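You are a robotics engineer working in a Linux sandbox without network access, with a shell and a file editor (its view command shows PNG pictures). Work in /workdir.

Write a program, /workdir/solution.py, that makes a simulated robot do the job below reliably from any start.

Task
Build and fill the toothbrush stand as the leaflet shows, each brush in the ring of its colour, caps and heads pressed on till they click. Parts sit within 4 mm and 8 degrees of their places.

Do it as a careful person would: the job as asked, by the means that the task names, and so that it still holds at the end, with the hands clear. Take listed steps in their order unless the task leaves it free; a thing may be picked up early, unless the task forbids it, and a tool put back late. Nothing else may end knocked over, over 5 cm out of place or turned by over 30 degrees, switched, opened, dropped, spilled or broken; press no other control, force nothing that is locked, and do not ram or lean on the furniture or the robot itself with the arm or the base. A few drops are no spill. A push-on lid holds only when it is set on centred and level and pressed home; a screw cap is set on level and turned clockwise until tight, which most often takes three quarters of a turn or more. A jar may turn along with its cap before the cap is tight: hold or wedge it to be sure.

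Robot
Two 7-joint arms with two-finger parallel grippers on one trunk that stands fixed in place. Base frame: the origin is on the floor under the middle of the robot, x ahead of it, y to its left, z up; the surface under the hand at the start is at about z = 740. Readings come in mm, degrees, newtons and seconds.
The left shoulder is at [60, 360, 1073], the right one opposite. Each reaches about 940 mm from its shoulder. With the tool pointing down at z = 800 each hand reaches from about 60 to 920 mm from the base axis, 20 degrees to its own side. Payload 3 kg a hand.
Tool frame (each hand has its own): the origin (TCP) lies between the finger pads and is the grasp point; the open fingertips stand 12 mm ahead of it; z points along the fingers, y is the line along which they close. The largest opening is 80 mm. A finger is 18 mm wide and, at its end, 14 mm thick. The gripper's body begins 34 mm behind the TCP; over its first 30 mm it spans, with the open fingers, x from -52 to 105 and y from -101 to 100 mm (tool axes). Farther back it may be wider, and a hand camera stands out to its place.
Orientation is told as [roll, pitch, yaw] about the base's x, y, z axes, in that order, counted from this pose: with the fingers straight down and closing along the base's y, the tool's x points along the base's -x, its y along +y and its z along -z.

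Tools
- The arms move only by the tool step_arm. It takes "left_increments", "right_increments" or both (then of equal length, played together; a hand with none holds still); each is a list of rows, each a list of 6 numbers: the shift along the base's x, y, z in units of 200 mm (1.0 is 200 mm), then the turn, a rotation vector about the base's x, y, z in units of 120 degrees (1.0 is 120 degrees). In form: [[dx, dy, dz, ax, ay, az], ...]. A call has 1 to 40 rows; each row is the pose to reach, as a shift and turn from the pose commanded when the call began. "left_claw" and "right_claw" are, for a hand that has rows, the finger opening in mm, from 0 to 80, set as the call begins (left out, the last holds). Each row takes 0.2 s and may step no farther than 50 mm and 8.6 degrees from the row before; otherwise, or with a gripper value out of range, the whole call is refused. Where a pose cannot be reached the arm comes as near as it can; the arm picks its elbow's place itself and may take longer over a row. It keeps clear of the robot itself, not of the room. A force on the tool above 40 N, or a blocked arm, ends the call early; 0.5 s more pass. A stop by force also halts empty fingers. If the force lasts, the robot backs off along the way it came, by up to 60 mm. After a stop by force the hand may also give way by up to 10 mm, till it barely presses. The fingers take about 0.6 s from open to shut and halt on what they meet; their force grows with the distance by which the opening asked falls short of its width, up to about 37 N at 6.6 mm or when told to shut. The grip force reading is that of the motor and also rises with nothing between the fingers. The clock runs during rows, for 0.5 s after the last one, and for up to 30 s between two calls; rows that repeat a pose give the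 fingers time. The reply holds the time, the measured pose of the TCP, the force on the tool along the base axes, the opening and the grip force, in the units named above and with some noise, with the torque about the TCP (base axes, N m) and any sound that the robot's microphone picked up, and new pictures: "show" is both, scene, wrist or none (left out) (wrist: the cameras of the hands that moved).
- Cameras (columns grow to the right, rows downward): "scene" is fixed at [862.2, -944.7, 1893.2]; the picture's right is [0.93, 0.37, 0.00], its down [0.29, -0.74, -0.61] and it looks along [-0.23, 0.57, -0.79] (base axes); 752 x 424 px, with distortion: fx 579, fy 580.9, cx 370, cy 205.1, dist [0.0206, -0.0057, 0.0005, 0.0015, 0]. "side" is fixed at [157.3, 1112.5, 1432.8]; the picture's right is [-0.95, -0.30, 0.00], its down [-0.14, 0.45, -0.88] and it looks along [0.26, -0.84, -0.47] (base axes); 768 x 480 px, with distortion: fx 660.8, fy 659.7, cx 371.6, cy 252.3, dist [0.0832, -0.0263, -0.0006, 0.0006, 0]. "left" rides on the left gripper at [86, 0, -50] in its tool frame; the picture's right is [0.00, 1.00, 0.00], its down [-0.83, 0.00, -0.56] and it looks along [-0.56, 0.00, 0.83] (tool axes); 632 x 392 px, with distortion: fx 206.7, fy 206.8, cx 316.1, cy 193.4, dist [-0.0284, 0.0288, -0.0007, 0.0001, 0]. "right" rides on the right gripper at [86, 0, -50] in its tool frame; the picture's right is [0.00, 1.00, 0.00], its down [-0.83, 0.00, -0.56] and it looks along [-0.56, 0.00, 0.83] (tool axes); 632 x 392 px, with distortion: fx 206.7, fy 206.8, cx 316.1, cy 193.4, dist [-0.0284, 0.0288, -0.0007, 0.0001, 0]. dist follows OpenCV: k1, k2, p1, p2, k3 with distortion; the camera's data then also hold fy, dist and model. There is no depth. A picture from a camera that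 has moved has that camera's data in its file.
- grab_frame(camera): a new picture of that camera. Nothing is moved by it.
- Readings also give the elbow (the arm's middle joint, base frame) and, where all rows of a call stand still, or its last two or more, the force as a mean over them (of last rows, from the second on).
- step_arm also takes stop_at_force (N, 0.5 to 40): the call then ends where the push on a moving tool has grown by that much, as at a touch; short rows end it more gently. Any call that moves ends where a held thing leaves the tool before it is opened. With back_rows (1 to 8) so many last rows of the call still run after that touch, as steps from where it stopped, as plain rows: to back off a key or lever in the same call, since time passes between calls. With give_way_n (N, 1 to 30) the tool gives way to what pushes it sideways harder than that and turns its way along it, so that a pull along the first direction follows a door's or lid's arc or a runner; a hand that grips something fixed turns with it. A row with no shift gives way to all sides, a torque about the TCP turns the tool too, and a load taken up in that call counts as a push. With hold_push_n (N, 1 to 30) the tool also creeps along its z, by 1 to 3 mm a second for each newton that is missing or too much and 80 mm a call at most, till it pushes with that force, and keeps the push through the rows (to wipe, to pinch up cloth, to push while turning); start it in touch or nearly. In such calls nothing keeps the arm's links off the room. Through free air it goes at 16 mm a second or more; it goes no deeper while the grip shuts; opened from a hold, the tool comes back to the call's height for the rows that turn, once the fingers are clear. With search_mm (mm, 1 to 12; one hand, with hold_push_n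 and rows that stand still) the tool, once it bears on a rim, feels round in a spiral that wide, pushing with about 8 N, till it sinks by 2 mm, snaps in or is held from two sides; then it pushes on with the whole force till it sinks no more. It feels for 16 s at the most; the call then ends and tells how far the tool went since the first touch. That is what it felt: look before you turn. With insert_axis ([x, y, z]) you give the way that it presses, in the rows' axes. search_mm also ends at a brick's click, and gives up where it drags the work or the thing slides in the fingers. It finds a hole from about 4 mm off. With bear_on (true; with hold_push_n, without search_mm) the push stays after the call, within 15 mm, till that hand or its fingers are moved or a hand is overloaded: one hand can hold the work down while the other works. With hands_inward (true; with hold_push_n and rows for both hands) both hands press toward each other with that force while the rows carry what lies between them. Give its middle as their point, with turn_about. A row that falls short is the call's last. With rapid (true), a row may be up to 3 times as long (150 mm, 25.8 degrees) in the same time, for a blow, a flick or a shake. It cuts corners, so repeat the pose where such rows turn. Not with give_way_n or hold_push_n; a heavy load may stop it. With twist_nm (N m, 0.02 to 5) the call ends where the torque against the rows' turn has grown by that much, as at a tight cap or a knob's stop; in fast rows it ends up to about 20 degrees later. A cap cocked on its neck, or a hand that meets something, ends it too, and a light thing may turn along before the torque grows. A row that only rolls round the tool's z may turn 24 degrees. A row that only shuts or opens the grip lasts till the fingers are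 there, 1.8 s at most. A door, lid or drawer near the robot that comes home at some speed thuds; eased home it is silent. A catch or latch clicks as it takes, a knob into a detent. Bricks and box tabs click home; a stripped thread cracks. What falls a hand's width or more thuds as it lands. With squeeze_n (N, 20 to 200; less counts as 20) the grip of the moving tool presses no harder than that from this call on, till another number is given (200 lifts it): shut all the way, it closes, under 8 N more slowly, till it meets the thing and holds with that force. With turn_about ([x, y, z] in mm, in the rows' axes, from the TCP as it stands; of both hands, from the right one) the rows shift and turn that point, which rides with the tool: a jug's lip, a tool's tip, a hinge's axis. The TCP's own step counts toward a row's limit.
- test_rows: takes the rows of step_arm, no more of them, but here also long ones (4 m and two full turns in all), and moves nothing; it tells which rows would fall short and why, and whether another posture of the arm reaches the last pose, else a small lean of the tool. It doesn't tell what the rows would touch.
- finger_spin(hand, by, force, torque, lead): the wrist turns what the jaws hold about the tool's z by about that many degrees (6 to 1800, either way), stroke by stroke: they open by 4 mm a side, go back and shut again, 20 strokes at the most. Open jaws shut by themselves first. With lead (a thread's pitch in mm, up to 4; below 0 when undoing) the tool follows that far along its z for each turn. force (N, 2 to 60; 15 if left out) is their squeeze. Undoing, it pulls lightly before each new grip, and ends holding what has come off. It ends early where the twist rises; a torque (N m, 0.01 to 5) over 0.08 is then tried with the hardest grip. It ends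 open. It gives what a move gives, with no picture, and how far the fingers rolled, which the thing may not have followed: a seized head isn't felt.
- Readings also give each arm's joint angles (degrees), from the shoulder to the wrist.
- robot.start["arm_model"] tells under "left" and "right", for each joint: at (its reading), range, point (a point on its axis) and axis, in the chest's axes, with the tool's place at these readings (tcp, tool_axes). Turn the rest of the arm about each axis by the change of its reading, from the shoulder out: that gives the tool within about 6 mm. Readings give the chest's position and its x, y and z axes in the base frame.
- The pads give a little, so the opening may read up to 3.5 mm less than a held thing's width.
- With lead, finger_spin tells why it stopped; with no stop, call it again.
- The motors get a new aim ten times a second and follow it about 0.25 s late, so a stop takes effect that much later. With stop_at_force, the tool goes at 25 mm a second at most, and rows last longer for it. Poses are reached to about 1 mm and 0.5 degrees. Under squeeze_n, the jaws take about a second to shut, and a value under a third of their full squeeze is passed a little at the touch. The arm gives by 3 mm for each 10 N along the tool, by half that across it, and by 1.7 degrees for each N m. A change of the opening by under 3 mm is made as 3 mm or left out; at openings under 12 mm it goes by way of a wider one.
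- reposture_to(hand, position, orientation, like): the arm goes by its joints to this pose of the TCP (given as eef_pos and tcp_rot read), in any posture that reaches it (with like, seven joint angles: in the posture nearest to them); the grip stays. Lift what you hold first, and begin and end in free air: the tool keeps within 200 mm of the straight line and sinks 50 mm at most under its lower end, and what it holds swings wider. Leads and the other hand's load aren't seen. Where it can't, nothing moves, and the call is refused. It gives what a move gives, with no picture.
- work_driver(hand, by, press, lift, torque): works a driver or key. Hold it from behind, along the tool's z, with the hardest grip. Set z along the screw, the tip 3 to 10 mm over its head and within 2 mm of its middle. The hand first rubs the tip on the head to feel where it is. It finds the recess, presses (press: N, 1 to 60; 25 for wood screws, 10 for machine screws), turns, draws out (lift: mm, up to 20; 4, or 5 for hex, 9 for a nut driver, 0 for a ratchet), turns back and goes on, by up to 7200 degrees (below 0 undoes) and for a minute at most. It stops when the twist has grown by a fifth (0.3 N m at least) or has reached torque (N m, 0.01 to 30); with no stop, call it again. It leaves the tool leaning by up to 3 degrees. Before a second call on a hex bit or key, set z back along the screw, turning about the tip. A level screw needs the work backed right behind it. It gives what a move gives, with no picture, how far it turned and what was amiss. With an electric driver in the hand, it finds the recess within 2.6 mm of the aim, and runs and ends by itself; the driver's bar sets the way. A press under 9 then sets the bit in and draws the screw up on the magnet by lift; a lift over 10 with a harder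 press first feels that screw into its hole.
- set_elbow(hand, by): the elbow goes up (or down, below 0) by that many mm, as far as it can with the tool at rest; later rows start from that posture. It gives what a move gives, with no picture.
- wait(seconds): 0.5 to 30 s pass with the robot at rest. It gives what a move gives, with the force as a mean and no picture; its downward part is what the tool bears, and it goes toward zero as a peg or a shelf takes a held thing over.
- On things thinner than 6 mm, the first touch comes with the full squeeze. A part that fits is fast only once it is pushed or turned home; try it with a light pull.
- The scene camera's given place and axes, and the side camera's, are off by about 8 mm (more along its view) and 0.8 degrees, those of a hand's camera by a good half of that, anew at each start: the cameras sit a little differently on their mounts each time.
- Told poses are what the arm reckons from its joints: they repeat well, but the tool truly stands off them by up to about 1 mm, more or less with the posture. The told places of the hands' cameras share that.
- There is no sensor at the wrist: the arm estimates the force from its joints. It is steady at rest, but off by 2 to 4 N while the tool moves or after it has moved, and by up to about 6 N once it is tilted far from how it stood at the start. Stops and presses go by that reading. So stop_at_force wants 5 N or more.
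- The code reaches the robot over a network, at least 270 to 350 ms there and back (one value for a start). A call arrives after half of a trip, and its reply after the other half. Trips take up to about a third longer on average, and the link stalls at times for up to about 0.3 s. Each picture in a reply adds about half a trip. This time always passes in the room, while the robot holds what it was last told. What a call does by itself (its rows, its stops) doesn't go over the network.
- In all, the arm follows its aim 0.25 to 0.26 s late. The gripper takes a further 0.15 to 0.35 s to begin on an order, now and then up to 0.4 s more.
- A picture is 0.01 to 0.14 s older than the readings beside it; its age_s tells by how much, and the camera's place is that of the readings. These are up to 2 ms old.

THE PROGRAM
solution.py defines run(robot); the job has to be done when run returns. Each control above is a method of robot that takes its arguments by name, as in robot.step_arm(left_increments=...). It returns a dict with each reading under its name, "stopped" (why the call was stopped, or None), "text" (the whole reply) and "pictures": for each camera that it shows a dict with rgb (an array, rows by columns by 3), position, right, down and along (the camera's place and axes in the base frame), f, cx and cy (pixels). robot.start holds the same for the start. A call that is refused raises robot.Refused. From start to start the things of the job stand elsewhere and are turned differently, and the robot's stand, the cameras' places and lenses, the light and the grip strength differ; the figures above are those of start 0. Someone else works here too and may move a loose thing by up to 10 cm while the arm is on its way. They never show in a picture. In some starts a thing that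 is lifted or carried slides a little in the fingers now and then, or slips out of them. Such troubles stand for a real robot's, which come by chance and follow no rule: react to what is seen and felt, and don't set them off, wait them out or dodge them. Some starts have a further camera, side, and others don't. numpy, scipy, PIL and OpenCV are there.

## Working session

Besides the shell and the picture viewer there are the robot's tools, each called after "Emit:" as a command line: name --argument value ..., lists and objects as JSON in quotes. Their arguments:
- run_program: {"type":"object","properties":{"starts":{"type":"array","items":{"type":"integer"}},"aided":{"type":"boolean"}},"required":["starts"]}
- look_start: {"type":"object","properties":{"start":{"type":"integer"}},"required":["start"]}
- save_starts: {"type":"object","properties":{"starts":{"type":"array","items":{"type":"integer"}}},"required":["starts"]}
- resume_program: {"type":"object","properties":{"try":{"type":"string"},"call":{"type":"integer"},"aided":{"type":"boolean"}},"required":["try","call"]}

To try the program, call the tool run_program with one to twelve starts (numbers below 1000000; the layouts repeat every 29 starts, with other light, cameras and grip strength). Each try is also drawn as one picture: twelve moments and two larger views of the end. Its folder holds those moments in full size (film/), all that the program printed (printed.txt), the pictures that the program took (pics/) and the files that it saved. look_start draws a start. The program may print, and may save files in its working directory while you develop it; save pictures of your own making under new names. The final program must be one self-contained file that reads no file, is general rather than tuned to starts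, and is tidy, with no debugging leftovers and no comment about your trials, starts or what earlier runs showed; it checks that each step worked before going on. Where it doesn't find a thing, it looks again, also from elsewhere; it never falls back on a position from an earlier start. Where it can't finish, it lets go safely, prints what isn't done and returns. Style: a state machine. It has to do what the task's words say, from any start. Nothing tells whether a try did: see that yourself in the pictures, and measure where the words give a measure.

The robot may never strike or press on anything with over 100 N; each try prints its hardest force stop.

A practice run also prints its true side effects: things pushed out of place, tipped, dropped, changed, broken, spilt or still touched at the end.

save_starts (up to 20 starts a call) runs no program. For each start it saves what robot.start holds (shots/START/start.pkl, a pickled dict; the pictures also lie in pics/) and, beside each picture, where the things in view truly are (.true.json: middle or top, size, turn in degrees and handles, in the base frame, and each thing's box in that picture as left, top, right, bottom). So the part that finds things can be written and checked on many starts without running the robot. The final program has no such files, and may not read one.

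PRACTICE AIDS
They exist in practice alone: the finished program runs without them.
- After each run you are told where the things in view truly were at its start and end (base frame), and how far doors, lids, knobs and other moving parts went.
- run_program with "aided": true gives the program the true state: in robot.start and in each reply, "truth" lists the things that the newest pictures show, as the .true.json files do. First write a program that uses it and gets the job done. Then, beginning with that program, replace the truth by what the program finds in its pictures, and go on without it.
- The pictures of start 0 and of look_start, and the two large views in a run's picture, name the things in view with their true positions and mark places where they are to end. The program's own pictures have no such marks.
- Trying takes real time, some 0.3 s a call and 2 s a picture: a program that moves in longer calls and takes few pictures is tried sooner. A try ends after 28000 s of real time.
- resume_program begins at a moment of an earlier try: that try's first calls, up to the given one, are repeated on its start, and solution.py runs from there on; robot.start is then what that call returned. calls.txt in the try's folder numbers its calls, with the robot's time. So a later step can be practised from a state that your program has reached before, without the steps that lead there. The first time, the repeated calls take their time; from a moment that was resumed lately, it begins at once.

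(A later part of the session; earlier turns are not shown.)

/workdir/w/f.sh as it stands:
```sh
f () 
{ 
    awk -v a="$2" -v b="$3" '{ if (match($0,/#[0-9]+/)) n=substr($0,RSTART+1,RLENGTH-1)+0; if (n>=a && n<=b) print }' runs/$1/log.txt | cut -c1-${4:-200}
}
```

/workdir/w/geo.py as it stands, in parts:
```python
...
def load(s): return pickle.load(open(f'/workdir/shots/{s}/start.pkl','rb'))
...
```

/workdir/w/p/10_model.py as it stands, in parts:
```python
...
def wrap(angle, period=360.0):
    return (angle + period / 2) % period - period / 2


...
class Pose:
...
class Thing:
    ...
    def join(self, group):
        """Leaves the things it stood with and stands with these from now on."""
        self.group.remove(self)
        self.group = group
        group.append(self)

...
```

View /workdir/w/a.png

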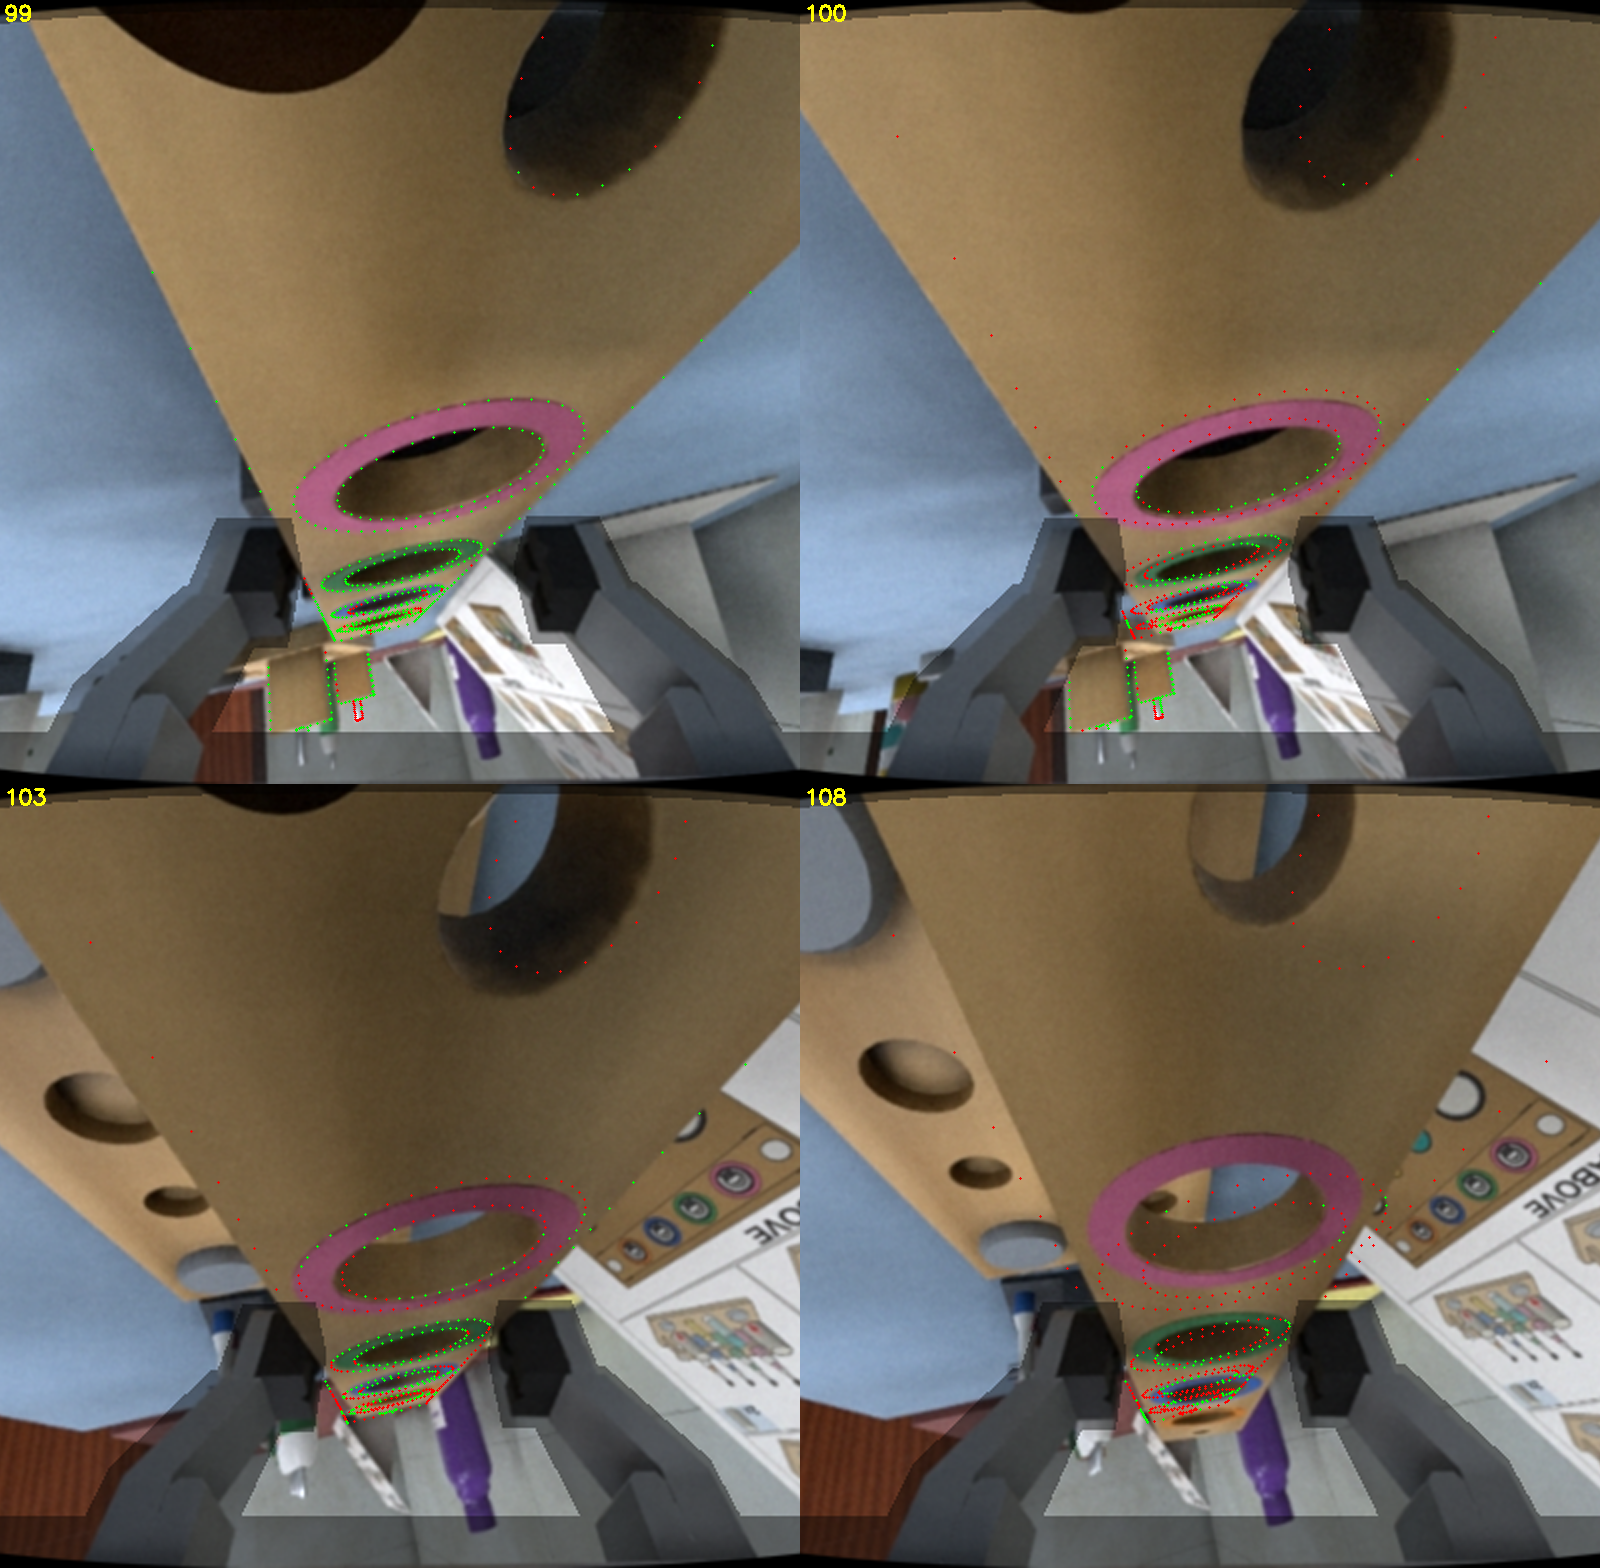

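```bash
cd /workdir; . w/f.sh; f 020_start151 70 92 190; echo; f 020_start158 70 122 190
```

```text
   #70 t202 l n16 [711.1 388.6 841. ] h91/0 e[ 0.   0.  -0.4] 0.3 F[-0.4, 0.4, -0.8] w56.0 q3:-19    LOOK
  fit shelf v1 d(tool)[-0.57, -0.36, 0.04] r[-0.  0.  0.] -> [711.9 359.2 757. ] y-89.2 l0.0 q0.95/394 c0.93
   #71 t204 l n3 [711.2 389.  789.4] h91/0 e[-0.3 -0.2  0. ] 0.4 F[0.5, 0.7, -0.6] w56.0 q3:-17    LOOK
  fit shelf v2 d(tool)[-0.02, -0.09, -0.09] r[-0.  0.  0.] -> [712.  359.2 757.1] y-89.2 l0.0 q0.95/773 c0.95
== grasp #71 ('shelf', 'white', 0) 
   #72 t205 l n1 [711.2 389.  784.8] h91/0 e[-0.4 -0.2 -0.6] 0.2 F[0.9, 0.2, -0.1] w56.0 q3:-17    
   #73 t207 l n5 [712.  389.8 769.7] h91/0 e[0.4 0.6 0.2] 0.2 F[-0.5, 1.1, 0.4] w56.0 q3:-16 {'stop_at_force': 10}   
   #74 t208 l n1 [712.1 389.7 769.9] h91/0 e[ 0.1 -0.1  0.2] 0.0 F[-0.4, 1.2, 0.4] w56.0 q3:-16    LOOK
  fit shelf v1 d(tool)[-0.02, 0.07, -0.17] r[-0.  0. -0.] -> [711.9 359.2 757.2] y-89.2 l0.0 q0.96/368 c0.99
  fit shelf v3 d(tool)[0.02, -0.02, -0.17] r[-0.  0.  0.] -> [711.9 359.2 757.2] y-89.2 l0.0 q0.96/1141 c0.97
   #75 t210 l n2 [712.  389.7 769.9] h91/0 e[-0.1  0.   0. ] 0.0 F[-0.5, 1.3, 0.4] w43.6 q3:-16    LOOK
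  fit shelf v1 d(tool)[0.01, -0.16, -0.01] r[-0.   0.   0.1] -> [712.1 359.2 757.2] y-89.3 l0.1 q0.98/345 c0.99
== carry #75 ('shelf', 'white', 0) 
   #76 t216 l n22 [ 655.6 -102.8  878.7] h19/0 e[ 0.6  0.2 -0. ] 0.5 F[0.6, 1.0, -1.5] w43.6 q3:-0    LOOK
== align #76 ('shelf', 'white', 0) 
  fit base v1 d(tool)[-0.28, 0.2, 0.45] r[0.  0.  0.1] -> [614.3 -74.2 739.5] y-161.0 l0.0 q0.92/164 c1.00
   #77 t217 l n2 [ 654.5 -102.6  862.7] h19/0 e[-0.7  0.2  0.4] 0.2 F[1.5, 1.4, -1.1] w43.6 q3:-0    LOOK
  fit base v2 d(tool)[-0.05, -0.05, -0.13] r[0. 0. 0.] -> [614.4 -74.3 739.7] y-161.0 l0.0 q0.94/346 c0.99
   #78 t220 l n2 [ 655.3 -102.9  847.5] h19/1 e[ 0.  -0.1  0.1] 0.6 F[1.5, -0.3, -2.1] w43.6 q3:-0    LOOK
  fit base v3 d(tool)[-0.12, 0.01, -0.11] r[ 0.   0.  -0.1] -> [614.5 -74.2 739.8] y-161.0 l0.0 q0.96/529 c1.00
== insert #78 ('shelf', 'white', 0) target [ 626.5 -112.4  805.8] y-161.0 l0.0
   #79 t223 l n6 [ 655.8 -103.2  840.2] h19/0 e[ 0.4 -0.5 -0.3] 0.4 F[-0.8, 1.1, -0.6] w43.6 q3:-0    
   #80 t225 l n6 [ 655.7 -103.1  840.8] h19/0 e[ 0.1 -0.1  0.3] 0.2 F[0.6, 1.9, -0.6] w43.6 q3:-0    
   #81 t227 l n6 [ 655.6 -103.   840.3] h19/0 e[ 0.  -0.1 -0.2] 0.2 F[0.3, 0.6, 0.0] w43.6 q3:-0    
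== lower #81 ('shelf', 'white', 0) height 21.7 err(tool) [ -0.1  -0.4 -21.7] heard False
   #82 t229 l n24 [ 656.  -103.2  838.2] h19/0 e[ 0.4 -0.2 26.6] 0.2 F[1.6, 1.5, -0.3] w43.6 q3:-0 {'stop_at_force': 8}  7 (left hand): the force on the tool changed by as much as w 
== missed #82 ('shelf', 'white', 0) height 19.7 err(tool) [ -0.4  -0.7 -19.7] heard False
   #83 t231 l n4 [ 655.3 -102.9  878.5] h19/0 e[-0.7  0.3 -0. ] 0.0 F[0.6, -0.2, -1.0] w43.6 q3:-0    LOOK
== align #83 ('shelf', 'white', 0) 
  fit base v1 d(tool)[0.26, 0.28, 0.13] r[ 0.  0. -0.] -> [614.1 -74.  739.7] y-161.0 l0.0 q0.94/167 c1.00
   #84 t232 l n2 [ 655.6 -102.4  862.7] h19/0 e[0.5 0.1 0.3] 0.2 F[1.0, 1.0, -0.9] w43.6 q3:-0    LOOK
  fit base v2 d(tool)[-0.05, -0.1, 0.07] r[ 0.  0. -0.] -> [614.2 -74.1 739.6] y-161.0 l0.1 q0.95/344 c0.99
   #85 t235 l n2 [ 654.7 -102.1  846.8] h19/0 e[-0.5  0.5 -0.5] 0.2 F[-0.7, 1.6, -1.3] w43.6 q3:-0    LOOK
  fit base v3 d(tool)[-0.13, -0.05, -0.13] r[-0.  0. -0.] -> [614.4 -74.1 739.7] y-160.9 l0.1 q0.95/534 c0.99
== insert #85 ('shelf', 'white', 0) target [ 626.4 -112.3  805.7] y-160.9 l0.0
   #86 t238 l n6 [ 655.2 -102.8  840.7] h19/0 e[-0.2 -0.3  0.2] 0.3 F[-0.4, 1.7, 0.3] w43.6 q3:-0    
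== lower #86 ('shelf', 'white', 0) height 22.2 err(tool) [  0.2  -0.2 -22.2] heard False
   #87 t243 l n25 [ 656.2 -103.   826.3] h19/0 e[ 1.  -0.2 14.8] 0.2 F[0.1, 0.7, 0.0] w43.6 q3:-0 {'stop_at_force': 8}  19 (left hand): the force on the tool changed by as much as  
   #88 t247 l n14 [ 656.5 -102.8  818.6] h19/0 e[0.3 0.2 9. ] 0.2 F[-2.5, 2.4, 13.3] w43.6 q3:-0 {'stop_at_force': 15}   
   #89 t248 l n1 [ 655.4 -102.9  818.8] h19/0 e[-1.4 -0.3 -8.8] 0.1 F[-0.3, -0.4, 0.6] w43.6 q3:-0    
== release #89 ('shelf', 'white', 0) height 0.3 err(tool) [ 0.  -0.2 -0.3] heard False
   #90 t249 l n2 [ 655.5 -102.8  818.8] h19/0 e[0.1 0.1 0. ] 0.1 F[-0.4, -0.2, -0.4] w56.5 q3:-0    
== verify #90 ('shelf', 'white', 0) 
   #91 t251 l n3 [ 655.4 -102.9  835.8] h19/0 e[-0.1 -0.1 -0.3] 0.1 F[0.8, 1.9, 0.4] w56.5 q3:-0    LOOK
   #92 t252 l n4 [ 656.  -102.6  880.9] h19/0 e[0.5 0.2 0.8] 0.2 F[-0.3, 0.3, -0.7] w56.5 q3:-0    LOOK
  fit base v2 d(tool)[-0.15, -0.23, -0.27] r[-0.  0. -0.] -> [614.6 -74.3 740. ] y-160.9 l0.1 q0.96/451 c0.99
  fit board v2 d(tool)[-0.14, 0.1, -0.04] r[ 0.   0.1 -0. ] -> [741.7 -72.5 747.9] y-160.9 l0.2 q0.40/48 c0.00
  fit shelf v2 d(tool)[-0.39, -0.14, -0.23] r[-0.   0.2  0.2] -> [ 627.2 -112.3  806.2] y-161.0 l0.2 q0.94/679 c0.98
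== next_step #92 ('shelf', 'white', 0) 
== plan #92 ('cap', 'white', -122) 

== approach #70 ('shelf', 'white', 0) shelf left cost 0.2 spin 0 end [671.8 -63.4 806. ] tilt 0>0
   #71 t203 l n14 [780.1 290.  841.5] h84/0 e[ 0.1 -0.7  0.1] 0.1 F[-0.2, 1.6, 0.7] w55.4 q3:-8    LOOK
  fit shelf v1 d(tool)[-0.87, 0.06, 0.03] r[-0.   0.   0.1] -> [780.  291.5 757. ] y-95.8 l0.0 q0.95/452 c0.92
   #72 t205 l n3 [780.1 292.7 789.1] h84/0 e[ 0.1  1.2 -0.3] 0.1 F[-0.2, -0.3, 0.9] w55.4 q3:-7    LOOK
  fit shelf v2 d(tool)[0.03, -0.06, 0.04] r[-0.   0.1 -0. ] -> [780.1 291.5 757. ] y-95.8 l0.1 q0.96/890 c0.93
== grasp #72 ('shelf', 'white', 0) 
   #73 t206 l n1 [780.5 291.2 784.9] h84/0 e[ 0.4 -0.3 -0.2] 0.3 F[-0.6, 0.1, 1.0] w55.4 q3:-7    
   #74 t208 l n5 [780.  291.5 770.1] h84/0 e[-0.1 -0.   0.7] 0.1 F[-0.3, 0.8, 2.0] w55.4 q3:-7 {'stop_at_force': 10}   
   #75 t209 l n1 [780.  291.5 770.3] h84/0 e[0.  0.  0.2] 0.0 F[-0.4, 0.7, 1.9] w55.4 q3:-7    LOOK
  fit shelf v1 d(tool)[-0.14, 0.02, 0.04] r[0.  0.1 0. ] -> [780.1 291.6 757. ] y-95.8 l0.1 q0.98/398 c0.86
  fit shelf v3 d(tool)[0.11, -0.0, 0.0] r[-0.   0.1  0. ] -> [780.1 291.5 757. ] y-95.8 l0.1 q0.97/1289 c0.91
   #76 t212 l n2 [780.  291.5 770.2] h84/0 e[ 0.   0.  -0.1] 0.1 F[-0.3, 0.8, 2.0] w43.2 q3:-7    LOOK
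  fit shelf v1 d(tool)[-0.06, 0.45, -0.01] r[-0.1  0.  -0. ] -> [779.6 291.6 757. ] y-95.8 l0.1 q0.98/385 c0.85
== carry #76 ('shelf', 'white', 0) 
   SLIPPED [772.2 267.8 813.5] 0.0 stopped in row 4 (left hand): the held thing left the tool; the commanded pose is now the measured one
== slipped #77 ('shelf', 'white', 0) 
   #78 t216 l n2 [772.5 267.5 873.9] h78/0 e[ 0.3 -0.3  0.4] 0.1 F[1.4, 0.8, 0.4] w56.1 q3:-7    
== next_step #79 ('shelf', 'white', 0) 
== find #79 ('shelf', 'white', 0) shelf [771.9 268.  740. ] y-101.7 l0.0
   #81 t222 l n7 [773.9 254.9 984.3] h100/20 e[-0.4  0.5  0.1] 0.1 F[-1.3, 0.5, -0.2] w79.9 q3:-2    LOOK
   #83 t226 l n14 [702.3 242.  972.9] h20/5 e[ 0.  -0.7  0.3] 0.2 F[0.5, 0.1, 2.2] w79.9 q3:4    LOOK
   #85 t232 l n19 [774.4 281.9 983.7] h-100/20 e[ 0.1  0.3 -0.5] 0.4 F[0.8, 0.0, 1.3] w79.9 q3:14    LOOK
  search shelf 0.96 [778.1 290.5 756.9] y-94.3 l0.1 0.4s
  search shelf 0.96 [778.1 290.5 756.9] y-94.3 l0.1 0.4s
  search shelf 0.01 [902.5  45.  817. ] y-107.4 l3.3 0.4s
  locate shelf 0.96 [778.1 290.5 756.9] y-94.3 l0.1
== examine #85 ('shelf', 'white', 0) shelf [778.1 290.5 756.9] y-94.3 l0.1
   #87 t236 l n6 [780.7 306.2 884.5] h-100/5 e[-0.1  0.1  0.1] 0.4 F[0.8, 1.4, 1.1] w79.9 q3:18    LOOK
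   #89 t240 l n14 [731.9 307.6 874.2] h-20/12 e[ 0.4  0.1 -0.4] 0.3 F[-0.8, 2.3, 0.3] w79.9 q3:8    LOOK
   #91 t245 l n17 [780.1 305.6 884.7] h80/20 e[-0.6  0.   0.2] 0.2 F[-1.6, 0.8, -0.4] w79.9 q3:-4    LOOK
   #93 t251 l n22 [789.3 295.4 885.2] h-89/10 e[ 0.3 -0.5  0.7] 0.3 F[-0.1, 1.3, 1.6] w79.9 q3:11    
   #94 t255 l n15 [794.1 291.2 883.4] h-180/5 e[ 0.2  0.6 -1. ] 0.3 F[0.1, 1.8, 0.3] w79.9 q3:30    LOOK
  search shelf 0.19 [769.9 290.5 743.8] y-93.8 l6.9 0.4s
  search shelf 0.98 [778.1 290.6 757.4] y-94.3 l0.1 0.5s
  search shelf 0.02 [904.7  88.8 815. ] y-120.4 l13.7 0.3s
  locate shelf 0.98 [778.1 290.6 757.4] y-94.3 l0.1
  orient shelf [778.1 290.6 757.4] y-94.3 l0.1 centre [778.2 290.6 767.1] axis [0.0, -0.0, 1.0] b0.97
== next_step #94 ('shelf', 'white', 0) 
== plan #94 ('shelf', 'white', 0) 
== approach #95 ('shelf', 'white', 0) shelf left cost 0.2 spin 0 end [671.8 -63.4 806. ] tilt 0>0
   #96 t263 l n22 [783.9 290.1 857.9] h-13/2 e[-0.2 -0.7  0.6] 0.6 F[-1.1, 1.2, 0.7] w56.1 q3:2    
   #97 t267 l n16 [778.3 290.9 842. ] h85/0 e[0.1 0.3 0.1] 0.4 F[-1.0, 0.6, 0.5] w56.1 q3:-16    LOOK
  fit shelf v1 d(tool)[-0.33, 0.26, 0.35] r[0.2 0.1 0.1] -> [777.9 290.9 757.1] y-94.4 l0.1 q0.97/450 c0.92
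   #98 t268 l n3 [777.6 290.5 789.3] h86/0 e[-0.3 -0.4 -0.5] 0.4 F[-0.2, 1.7, 2.0] w56.1 q3:-15    LOOK
  fit shelf v2 d(tool)[-0.03, -0.09, -0.07] r[ 0.   0.1 -0. ] -> [778.  290.9 757.1] y-94.3 l0.2 q0.98/890 c0.98
== grasp #98 ('shelf', 'white', 0) 
   #99 t270 l n1 [777.9 291.4 785.3] h86/0 e[-0.1  0.4  0. ] 0.3 F[-0.1, 0.8, 0.9] w56.1 q3:-14    
   #100 t272 l n5 [778.4 291.6 770. ] h86/0 e[0.4 0.6 0.5] 0.4 F[-0.8, 0.9, 2.6] w56.1 q3:-14 {'stop_at_force': 10}   
   #101 t273 l n1 [778.5 291.4 770.2] h86/0 e[ 0.1 -0.2  0.2] 0.0 F[-0.7, 0.9, 2.5] w56.1 q3:-14    LOOK
  fit shelf v1 d(tool)[-0.14, 0.04, 0.06] r[-0.1 -0.  -0. ] -> [778.  291.1 757.1] y-94.3 l0.2 q0.98/396 c0.97
  fit shelf v3 d(tool)[0.1, -0.02, -0.04] r[0.1 0.  0. ] -> [778.  291.  757.1] y-94.4 l0.2 q0.98/1286 c0.97
   #102 t275 l n2 [778.6 291.3 770.1] h86/1 e[ 0.1 -0.1 -0.1] 0.3 F[-0.6, 0.7, 1.9] w43.2 q3:-14    LOOK
  fit shelf v1 d(tool)[-0.12, -0.19, -0.01] r[-0.  -0.   0.1] -> [778.2 291.1 757.1] y-94.4 l0.1 q0.98/383 c0.92
== carry #102 ('shelf', 'white', 0) 
   #103 t280 l n18 [671.5 -63.4 878.5] h-2/0 e[-0.5  0.4 -0.5] 0.4 F[1.2, 1.1, -0.9] w43.2 q3:4    LOOK
== align #103 ('shelf', 'white', 0) 
  fit base v1 d(tool)[0.03, 0.18, 0.11] r[ 0.  0. -0.] -> [675.  -23.3 739.9] y178.3 l0.0 q0.91/193 c0.95
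   #104 t282 l n2 [672.4 -64.1 863.2] h-2/0 e[ 0.4 -0.5  0.3] 0.3 F[-0.5, 0.8, 0.2] w43.2 q3:3    LOOK
  fit base v2 d(tool)[-0.08, 0.01, -0.06] r[ 0.  0. -0.] -> [675.  -23.3 740. ] y178.3 l0.0 q0.93/408 c0.93
   #105 t284 l n2 [671.9 -63.4 847.3] h-2/0 e[-0.2  0.2 -0.6] 0.5 F[0.0, 0.8, 0.7] w43.2 q3:3    LOOK
  fit base v3 d(tool)[-0.05, -0.02, -0.03] r[-0.  0.  0.] -> [675.1 -23.3 740. ] y178.3 l0.0 q0.93/621 c0.92
== insert #105 ('shelf', 'white', 0) target [671.9 -63.2 806. ] y178.2 l0.0
   #106 t288 l n6 [672.2 -63.8 841.4] h-1/1 e[ 0.1 -0.2  0.4] 0.4 F[-0.5, 1.2, -0.3] w43.2 q3:3    
== lower #106 ('shelf', 'white', 0) height 22.4 err(tool) [  0.   -0.2 -22.4] heard False
   #107 t290 l n25 [673.1 -64.  838.9] h-1/0 e[ 0.9 -0.2 26.9] 0.3 F[-0.3, -0.2, 0.7] w43.2 q3:3 {'stop_at_force': 8}  7 (left hand): the force on the tool changed by as much as w 
== missed #107 ('shelf', 'white', 0) height 19.9 err(tool) [ -1.   -0.4 -19.9] heard False
   #108 t292 l n4 [672.2 -63.3 879. ] h-1/1 e[-0.9  0.7  0. ] 0.1 F[-0.9, 0.6, -0.6] w43.2 q3:4    LOOK
== align #108 ('shelf', 'white', 0) 
  fit base v1 d(tool)[0.06, 0.02, 0.16] r[-0.  0.  0.] -> [675.  -23.3 739.8] y178.3 l0.0 q0.93/188 c0.98
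   #109 t294 l n2 [672.2 -64.1 863.3] h-1/1 e[ 0.1 -0.5  0.5] 0.2 F[-0.1, 1.0, 2.5] w43.2 q3:3    LOOK
  fit base v2 d(tool)[-0.1, 0.09, 0.1] r[-0.  0. -0.] -> [675.1 -23.2 739.7] y178.3 l0.0 q0.94/409 c0.94
   #110 t296 l n2 [671.7 -63.7 847.3] h-2/0 e[-0.5 -0.2 -0.4] 0.6 F[-0.1, 1.4, 0.9] w43.2 q3:3    LOOK
  fit base v3 d(tool)[-0.02, -0.04, -0.05] r[0. 0. 0.] -> [675.2 -23.2 739.8] y178.3 l0.0 q0.95/621 c0.94
== insert #110 ('shelf', 'white', 0) target [672.  -63.1 805.8] y178.1 l0.0
   #111 t300 l n6 [672.7 -63.3 840.4] h-1/0 e[ 0.5  0.2 -0.3] 0.2 F[1.4, -1.2, 0.5] w43.2 q3:3    
   #112 t302 l n6 [672.5 -63.5 840.7] h-1/0 e[ 0.1 -0.1 -0. ] 0.2 F[-0.2, 0.3, 0.9] w43.2 q3:3    
== lower #112 ('shelf', 'white', 0) height 22.0 err(tool) [ -0.3   0.  -22. ] heard False
   #113 t304 l n25 [672.6 -63.9 838.4] h-1/0 e[ 0.1 -0.4 26.7] 0.0 F[0.0, 0.6, 0.5] w43.2 q3:3 {'stop_at_force': 8}  8 (left hand): the force on the tool changed by as much as w 
== missed #113 ('shelf', 'white', 0) height 19.7 err(tool) [ -0.4  -0.4 -19.7] heard False
   #114 t323 l n3 [672.4 -63.1 818.9] h-1/0 e[ -0.2   0.8 -19.5] 0.6 F[1.8, -0.6, 9.5] w43.2 q3:3 {'hold_push_n': 10, 'search_mm': 3, 'insert_axis': [0, 0, -1]}   
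== lower #114 ('shelf', 'white', 0) height 0.2 err(tool) [-0.3  0.4 -0.2] heard False
   #115 t325 l n6 [673.1 -62.4 819.1] h-2/0 e[0.7 0.7 7.4] 0.6 F[1.5, 1.7, 3.7] w43.2 q3:3 {'stop_at_force': 8}  6 (left hand): the force on the tool changed by as much as w 
== release #115 ('shelf', 'white', 0) height 0.4 err(tool) [-0.9  1.2 -0.4] heard False
   #116 t327 l n2 [670.7 -61.2 818.6] h-2/0 e[-2.4  1.2 -0.5] 0.0 F[0.2, 2.1, 2.2] w56.4 q3:3    
== verify #116 ('shelf', 'white', 0) 
   #117 t328 l n3 [670.9 -61.2 836.2] h-2/0 e[0.2 0.  0. ] 0.0 F[-0.6, 1.6, 0.9] w56.4 q3:3    LOOK
   #118 t330 l n4 [670.9 -61.4 880.5] h-2/0 e[ 0.2 -0.2  0.3] 0.0 F[-0.1, 0.1, 1.4] w56.4 q3:3    LOOK
  fit base v2 d(tool)[0.03, -0.15, -0.34] r[0. 0. 0.] -> [675.1 -23.4 740.1] y178.3 l0.0 q0.95/466 c0.88
  fit board v2 d(tool)[-0.31, 0.58, -0.12] r[ 0.3  0.2 -0. ] -> [793.9 -66.7 748.1] y-1.6 l0.3 q0.50/48 c0.00
  fit shelf v2 d(tool)[-1.41, 0.69, -0.27] r[-0.   0.1  0.1] -> [673.7 -62.2 806.4] y178.2 l0.1 q0.98/802 c0.95
== next_step #118 ('shelf', 'white', 0) 
== plan #118 ('cap', 'white', -122) 
   #119 t340 l n21 [ 540.   740.4 1060.1] h30/0 e[0.  0.4 0.1] 0.4 F[-0.1, -0.1, -0.5] w56.4 q3:-26    
== approach #120 ('cap', 'white', -122) cap right cost 6.3 spin -180 end [793.9 -66.7 816. ] tilt 7>7
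   #121 t345 r n22 [588.4 -97.9 890.8] h137/5 e[ 0.5  0.6 -0.1] 0.3 F[-1.3, 0.1, 1.7] w40.1 q3:16    
   #122 t348 r n11 [605.4 134.4 829.3] h-163/7 e[ 0.  -0.2 -0.1] 0.5 F[-0.6, 1.9, 0.7] w40.1 q3:26    LOOK
  fit cap v1 d(tool)[0.66, 0.07, 0.08] r[-0.  0. -0.] -> [606.  134.8 740. ] y-2.6 l0.0 q0.91/43 c0.79
```

```bash
cd /workdir; grep -n "40 N\|above 40\|force on the tool rose\|overload" runs/020_start157/log.txt | cut -c1-220 | head; . w/f.sh; f 020_start157 303 338 200 | grep -v "^  fit base"
```

```text
   #303 t807 r n1 [355.8 245.1 803.1] h-28/0 e[0.  0.1 0.4] 0.1 F[1.2, 0.5, 0.4] w66.8 q3:2    LOOK
  fit cup v1 d(tool)[-0.64, 0.18, -0.08] r[ 0.  0. -0.] -> [356.1 245.  740.1] y2.3 l0.0 q0.91/125 c0.97
  fit cup v3 d(tool)[0.53, -0.09, 0.02] r[-0.  0. -0.] -> [355.6 245.1 740. ] y2.3 l0.0 q0.95/375 c0.97
   #304 t810 r n2 [355.7 245.1 802.9] h-27/0 e[-0.1  0.  -0.2] 0.4 F[1.2, 0.5, 0.8] w45.8 q3:3    LOOK
  fit cup v1 d(tool)[0.0, 0.08, -0.0] r[ 0.  0. -0.] -> [355.6 245.2 740. ] y2.3 l0.0 q0.83/84 c0.98
== carry #304 ('cup', 'white', -96) 
   #305 t814 r n17 [477.1 158.8 869.5] h-40/0 e[-0.1  0.  -0.4] 0.4 F[-0.5, 0.4, 0.6] w45.8 q3:-1    LOOK
== align #305 ('cup', 'white', -96) 
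   #306 t816 r n2 [477.7 159.9 853.6] h-39/1 e[0.4 0.1 0.1] 0.3 F[0.4, 0.2, -0.8] w45.8 q3:-1    LOOK
  fit shelf v2 d(tool)[-1.11, -0.08, 0.36] r[-0.   0.  -0.2] -> [555.2  63.6 805.2] y-89.7 l0.0 q0.67/106 c0.96
   #307 t818 r n2 [476.9 159.9 838.8] h-40/0 e[-0.4  0.3  0.3] 0.4 F[0.5, 0.8, 0.7] w42.6 q3:-1    LOOK
  fit shelf v3 d(tool)[0.18, 0.0, -0.2] r[-0.   0.  -0.1] -> [555.1  63.7 805.6] y-89.7 l0.0 q0.76/215 c0.91
== insert #307 ('cup', 'white', -96) target [477.2 159.7 757.8] y-9.7 l0.0
   #308 t822 r n6 [477.2 160.7 838.8] h-39/0 e[-0.1  1.1  7.1] 0.1 F[-3.1, -3.7, 12.4] w42.2 q3:-1    
   #309 t824 r n6 [477.1 160.6 838.7] h-39/0 e[-0.1  0.5  7. ] 0.1 F[-9.2, -8.8, 26.3] w42.2 q3:-1    
   #310 t826 r n6 [477.4 161.1 838.8] h-39/1 e[0.2 0.9 7.1] 0.3 F[-2.3, -2.9, 3.0] w42.2 q3:-1   6 (right hand): the force on the tool passed its limit at 42 
   #311 t828 r n6 [477.2 160.6 838.7] h-39/0 e[-0.   0.3  7. ] 0.2 F[-7.3, -6.8, 17.8] w42.2 q3:-1    
   #312 t830 r n6 [477.1 160.6 838.6] h-39/0 e[-0.1  0.4  6.9] 0.4 F[-8.4, -8.4, 27.8] w42.2 q3:-1    
== lower #312 ('cup', 'white', -96) height 17.9 err(tool) [  0.4   1.  -17.9] heard False
   #313 t831 r n21 [477.3 160.3 838.7] h-39/0 e[ 0.2 -0.3 25. ] 0.2 F[-2.0, -0.6, 2.3] w42.2 q3:-1 {'stop_at_force': 8}  3 (right hand): the force on the tool changed by as much as  
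== missed #313 ('cup', 'white', -96) height 18.0 err(tool) [  0.2   0.7 -18. ] heard False
   #314 t833 r n4 [477.9 159.5 868.9] h-39/0 e[ 0.6 -0.8 -0.8] 0.1 F[0.1, -0.2, 0.0] w42.2 q3:-1    LOOK
== align #314 ('cup', 'white', -96) 
   #315 t835 r n2 [477.4 159.8 854.1] h-39/0 e[-0.   0.1  0.4] 0.3 F[-0.4, -0.9, -0.8] w42.2 q3:-1    LOOK
  SHIFT [-0.   0.  15.5] r[-0. -0.  0.]
== carry #315 ('cup', 'white', -96) 
   #316 t838 r n5 [477.2 159.9 885.4] h-40/0 e[-0.2  0.1  0.2] 0.5 F[0.3, -0.6, 0.0] w42.2 q3:-1    LOOK
== align #316 ('cup', 'white', -96) 
   #317 t839 r n2 [476.9 159.9 868.3] h-39/0 e[-0.6 -0.2 -0.8] 0.3 F[-0.4, -0.3, 0.9] w42.2 q3:-1    LOOK
  SHIFT [-0.9  0.   1.7] r[-0.  -1.4 -0. ]
== carry #317 ('cup', 'white', -96) 
   #318 t842 r n7 [478.5 159.5 887.1] h-39/2 e[0.2 0.1 0.4] 0.3 F[0.9, -0.1, 0.4] w42.2 q3:-0    LOOK
== align #318 ('cup', 'white', -96) 
   #319 t844 r n2 [478.5 159.5 870.8] h-39/2 e[ 0.4  0.2 -0. ] 0.3 F[0.4, 0.0, 0.2] w42.2 q3:-0    LOOK
  fit shelf v2 d(tool)[-0.6, -0.12, 0.41] r[-0.  -0.   0.1] -> [555.4  63.5 805. ] y-89.8 l0.0 q0.76/153 c0.92
   #320 t846 r n2 [477.6 159.3 855.7] h-40/1 e[-0.4 -0.  -0.1] 0.4 F[0.7, 0.1, -0.2] w42.2 q3:-1    LOOK
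  fit shelf v3 d(tool)[-0.16, -0.04, 0.05] r[-0. -0.  0.] -> [555.6  63.3 804.9] y-89.8 l0.0 q0.83/291 c0.90
== insert #320 ('cup', 'white', -96) target [477.3 160.  757.6] y-9.7 l0.1
   #321 t849 r n6 [478.4 159.2 849.3] h-40/2 e[ 0.3 -0.1  0.6] 0.4 F[0.5, 1.2, -0.2] w42.2 q3:-0    
   #322 t851 r n6 [478.4 159.6 848.7] h-39/2 e[ 0.1  0.1 -0. ] 0.2 F[-0.1, 0.4, 0.3] w42.2 q3:-0    
== lower #322 ('cup', 'white', -96) height 11.0 err(tool) [  0.    0.2 -11. ] heard False
   #323 t855 r n15 [478.3 160.1 839.2] h-40/2 e[-0.1  0.5  8.5] 0.1 F[0.2, -0.4, 0.9] w42.2 q3:-0 {'stop_at_force': 8}  13 (right hand): the force on the tool changed by as much as 
== release #323 ('cup', 'white', -96) height 1.5 err(tool) [ 0.4  0.6 -1.5] heard False
   #324 t856 r n2 [478.2 160.1 839.2] h-40/2 e[-0.1  0.   0. ] 0.0 F[0.2, -0.2, 0.7] w67.3 q3:-0    
== verify #324 ('cup', 'white', -96) 
   #325 t858 r n2 [478.2 159.2 847.9] h-40/2 e[ 0.  -0.9 -0.4] 0.0 F[-0.1, -0.3, -0.1] w67.3 q3:-0    LOOK
   #326 t860 r n4 [478.5 160.  892.5] h-39/2 e[ 0.3 -0.1  0.2] 0.1 F[0.7, 0.5, 0.0] w67.3 q3:-0    LOOK
  fit shelf v2 d(tool)[0.97, -0.02, -0.44] r[-0.  0. -0.] -> [555.1  64.2 805.5] y-89.8 l0.1 q0.83/427 c0.87
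  fit cup v2 d(tool)[0.55, 0.04, -0.77] r[ 0.   0.1 -0. ] -> [477.2 160.6 758.6] y-9.7 l0.1 q0.96/249 c0.99
== next_step #326 ('cup', 'white', -96) 
== plan #326 ('cup', 'white', 96) 
   #327 t867 r n24 [ 539.7 -739.8 1059.5] h-30/0 e[-0.3  0.2 -0.5] 0.2 F[1.4, 0.7, 0.5] w67.3 q3:-43    
== approach #329 ('cup', 'white', 96) cup left cost 2.1 spin -100 end [478.5 -31.7 758. ] tilt 7>7
   #330 t874 l n22 [393.2 563.9 893.7] h-137/7 e[ 0.6 -0.7  0.7] 0.4 F[0.4, -0.7, 0.3] w66.8 q3:-9    
   #331 t876 l n4 [385.5 556.9 885.3] h-144/7 e[-0.4  0.3 -0.1] 0.3 F[0.9, 0.4, 0.3] w66.8 q3:-9    LOOK
  fit cup v1 d(tool)[0.3, 2.01, -0.05] r[-0.  0. -0.] -> [387.4 555.2 740. ] y5.8 l0.0 q0.80/125 c0.87
   #332 t877 l n3 [387.4 555.  833.4] h-144/7 e[ 0.  -0.2 -0. ] 0.3 F[0.3, 0.7, 0.2] w66.8 q3:-9    LOOK
  fit cup v2 d(tool)[-1.48, -0.01, 0.14] r[ 0.  0. -0.] -> [386.2 554.3 740. ] y5.8 l0.0 q0.87/250 c0.89
== grasp #332 ('cup', 'white', 96) 
   #333 t879 l n1 [385.8 555.1 829.4] h-145/7 e[-0.3  0.8  0. ] 0.3 F[-0.1, -0.1, 1.8] w66.8 q3:-9    
   #334 t881 l n8 [386.  554.1 803.7] h-144/7 e[-0.1 -0.2  0.3] 0.3 F[-0.5, 1.3, 0.4] w66.8 q3:-8 {'stop_at_force': 10}   
   #335 t882 l n1 [386.  554.2 803.7] h-144/7 e[0.  0.1 0. ] 0.1 F[-0.5, 1.4, 0.1] w66.8 q3:-8    LOOK
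  fit cup v1 d(tool)[1.33, 0.55, -0.38] r[ 0. -0. -0.] -> [387.6 554.7 740.2] y5.8 l0.0 q0.90/125 c0.80
  fit cup v3 d(tool)[-0.23, -0.22, -0.25] r[ 0.  0. -0.] -> [387.3 554.8 740.3] y5.8 l0.0 q0.85/375 c0.85
   #336 t885 l n2 [386.  554.1 803.7] h-144/7 e[ 0.  -0.1  0. ] 0.0 F[-0.4, 1.2, 0.0] w45.8 q3:-8    LOOK
  fit cup v1 d(tool)[-0.02, 0.4, -0.01] r[ 0.1  0.  -0.2] -> [387.5 554.4 740.3] y5.9 l0.2 q0.88/85 c0.79
== carry #336 ('cup', 'white', 96) 
   SLIPPED [412.8 391.1 843.3] 4.3 stopped in row 10 (left hand): the held thing left the tool; the commanded pose is now the measured one
== slipped #337 ('cup', 'white', 96) 
   #338 t890 l n2 [412.3 390.5 903.6] h-99/7 e[-0.5 -0.6  0.3] 0.1 F[1.0, -0.1, -1.1] w67.0 q3:4    
```

```bash
cd /workdir/w; cat > t20.py <<'E'
# yaw history of each handle / head in aided runs
from dev import *
import os
for d in sorted(glob.glob('/workdir/runs/01[4-9]*')+glob.glob('/workdir/runs/02*')):
    try: R=pickle.load(open(d+'/views.pkl','rb'))
    except Exception: continue
    if not R or not R[-1].get('truth') and not R[0].get('truth'): continue
    for name in ('pink','green','blue','orange'):
        out=[]; last=None
        for r in R:
            T=[t for t in r['truth'] or () if t['name']==name+' brush handle']
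            B=[x for x in r['scene']+r['load'] if x[:2]==('handle',name)]
            if T and B and r['state'] not in ('survey','refine'):
                e=wrap(T[0]['yaw']-Pose(B[-1][2],B[-1][3]).yaw); ty=T[0]['yaw']
                if last is None or abs(e-last)>1.2: out.append(f"{r['n']}{r['state'][:3]}{'*' if r['load'] and r['load'][0][:2]==('handle',name) else ''}:{e:.1f}"); last=e
        if len(out)>1 or (last and abs(last)>2): print(os.path.basename(d),name,' '.join(out))
E
python3 t20.py | cut -c1-200
```

```text
014_start104 pink 38app:0.1 149ver:1.3
014_start106 blue 39app:0.5 240ver:-1.1
015_start101 green 51app:-0.2 184ver:-2.4 187fin:-1.0
017_start122 blue 38app:0.2 180ver:2.0
017_start122 orange 38app:0.2 197ver:2.0
017_start136 pink 35app:0.2 132car*:-4.4 145app:-3.0
018_start135 green 36app:0.5 241car*:1.7
018_start135 blue 36app:0.5 259car*:-1.5
018_start135 orange 36app:0.5 276car*:2.6 297ali:1.2
018_start136 pink 35app:0.2 297car*:-2.8 311app:-0.5
018_start140 pink 34app:-0.3 192car*:-2.5
018_start140 green 34app:-0.3 220ver:-1.8
018_start144 orange 37app:-0.2 261ver:1.0
019_start145 pink 36app:0.4 202ver:-0.9
019_start145 green 36app:0.4 150fin:-68.7 156exa:-89.4 164app:-67.1 171car*:-0.1 220ver:1.2
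019_start145 blue 36app:0.4 220ver:2.8 224app:1.6
019_start147 pink 37app:-0.3 299ver:1.3
019_start147 blue 37app:-0.3 222fin:-99.3 244fin:1.5
019_start148 pink 39app:-0.4 160fin:-63.5 166exa:92.1 173app:-117.0 177gra:-115.2 179car*:-86.2 183ver:-88.0 198app:0.7 210ver:3.1 213app:1.8 278app:0.6
019_start149 blue 36app:-0.1 239app:1.1
```

```bash
cd /workdir; grep -n "== plan" runs/020_start159/log.txt | cut -c1-80 | sed -n 6,13p; grep -n "green handle" runs/020_start159/log.txt | cut -c1-170; echo; grep -n "orange handle\|SHIFT" runs/020_start155/log.txt | cut -c1-170
```

```text
251:== plan #124 ('handle', 'pink', -78.0) 
291:== plan #141 ('handle', 'green', -26.0) 
332:== plan #159 ('handle', 'blue', 26.0) 
371:== plan #175 ('handle', 'orange', 78.0) 
411:== plan #192 ('head', 'pink', -78.0) 
456:== plan #210 ('head', 'green', -26.0) 
500:== plan #227 ('head', 'blue', 26.0) 
545:== plan #245 ('head', 'orange', 78.0) 
292:== approach #142 ('handle', 'green', -26.0) green handle right cost 1.0 spin 0 end [551.5  21.5 748. ] tilt 0>0
294:  fit green handle v1 d(tool)[-0.3, 0.13, 0.01] r[-0. -0. -0.] -> [ 648.5 -254.2  746. ] y-91.9 l0.0 q0.85/249 c0.97
296:  fit green handle v2 d(tool)[0.0, -0.12, 0.05] r[-0. -0. -0.] -> [ 648.6 -254.3  746. ] y-91.9 l0.0 q0.85/492 c0.99
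301:  fit green handle v1 d(tool)[-0.19, 0.1, 0.03] r[-0. -0.  0.] -> [ 648.6 -254.1  746. ] y-91.9 l0.0 q0.77/207 c0.74
302:  fit green handle v3 d(tool)[0.15, -0.05, -0.01] r[-0. -0. -0.] -> [ 648.6 -254.2  746. ] y-91.9 l0.0 q0.83/699 c0.89
304:  fit green handle v1 d(tool)[-0.04, 0.44, -0.01] r[ 0.2 -0.   0. ] -> [ 648.3 -253.9  746. ] y-91.9 l0.1 q0.73/153 c0.71
330:  fit green handle v2 d(tool)[0.51, 0.28, -0.08] r[ 0.2  0.2 -2.8] -> [550.7  20.6 748.2] y-91.7 l0.3 q0.78/401 c0.94
475:  fit green handle v1 d(tool)[0.27, 0.28, 0.05] r[ 0.2 -0.2  0. ] -> [550.8  19.9 748.2] y-91.8 l0.3 q0.79/208 c0.89
479:  fit green handle v2 d(tool)[0.01, -0.09, -0.0] r[ 0. -0. -0.] -> [550.7  20.1 748.3] y-91.7 l0.3 q0.80/410 c0.89
483:  fit green handle v3 d(tool)[-0.04, -0.04, 0.01] r[ 0.1 -0.  -0.1] -> [550.8  20.  748.2] y-91.7 l0.3 q0.80/609 c0.94
498:  fit green handle v2 d(tool)[-0.14, 0.59, -0.06] r[0.4 0.1 0. ] -> [551.3  20.3 748.2] y-91.6 l0.7 q0.77/289 c0.88

368:== approach #173 ('handle', 'orange', 78.0) orange handle right cost 0.6 spin 0 end [ 527.2 -271.7  748. ] tilt 0>0
370:  fit orange handle v1 d(tool)[0.01, -0.05, -0.03] r[ 0.  0. -0.] -> [ 655.6 -437.5  746. ] y-90.9 l0.0 q0.85/249 c0.79
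372:  fit orange handle v2 d(tool)[-0.03, -0.11, -0.04] r[-0.  0. -0.] -> [ 655.7 -437.6  746. ] y-90.9 l0.0 q0.84/492 c0.84
377:  fit orange handle v1 d(tool)[-0.6, -0.02, -0.06] r[-0.  0. -0.] -> [ 656.1 -437.1  746.1] y-90.9 l0.0 q0.76/206 c0.86
378:  fit orange handle v3 d(tool)[0.54, 0.04, -0.14] r[-0.  0.  0.] -> [ 655.7 -437.5  746.1] y-90.9 l0.0 q0.82/698 c0.85
380:  fit orange handle v1 d(tool)[-0.07, 0.26, -0.01] r[-0.1  0.   0.2] -> [ 655.6 -437.3  746.2] y-91.1 l0.1 q0.68/156 c0.88
387:  SHIFT [-0.8 -0.1 -1.6] r[ 0.  -0.4 -0. ]
411:  fit orange handle v2 d(tool)[0.07, -0.32, 0.28] r[ 0.1  0.3 -1.8] -> [ 527.1 -272.   747.6] y-129.4 l0.3 q0.75/393 c0.86
569:  fit orange handle v1 d(tool)[0.29, 0.42, 0.03] r[ 0.3 -0.2  0. ] -> [ 527.2 -272.3  748.5] y-129.5 l0.3 q0.76/209 c0.78
573:  fit orange handle v2 d(tool)[0.05, 0.01, -0.02] r[-0. -0. -0.] -> [ 527.3 -272.2  748.7] y-129.5 l0.3 q0.76/415 c0.78
577:  fit orange handle v3 d(tool)[-0.02, 0.02, -0.03] r[-0. -0. -0.] -> [ 527.3 -272.2  748.7] y-129.5 l0.3 q0.77/612 c0.83
592:  fit orange handle v2 d(tool)[0.43, -0.49, 0.04] r[-0.2 -0.2 -0. ] -> [ 526.7 -271.7  748.5] y-129.4 l0.4 q0.72/295 c0.71
791:  SHIFT [-4.9 -0.  -0.1] r[ 0.  -3.6  0.1]
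```

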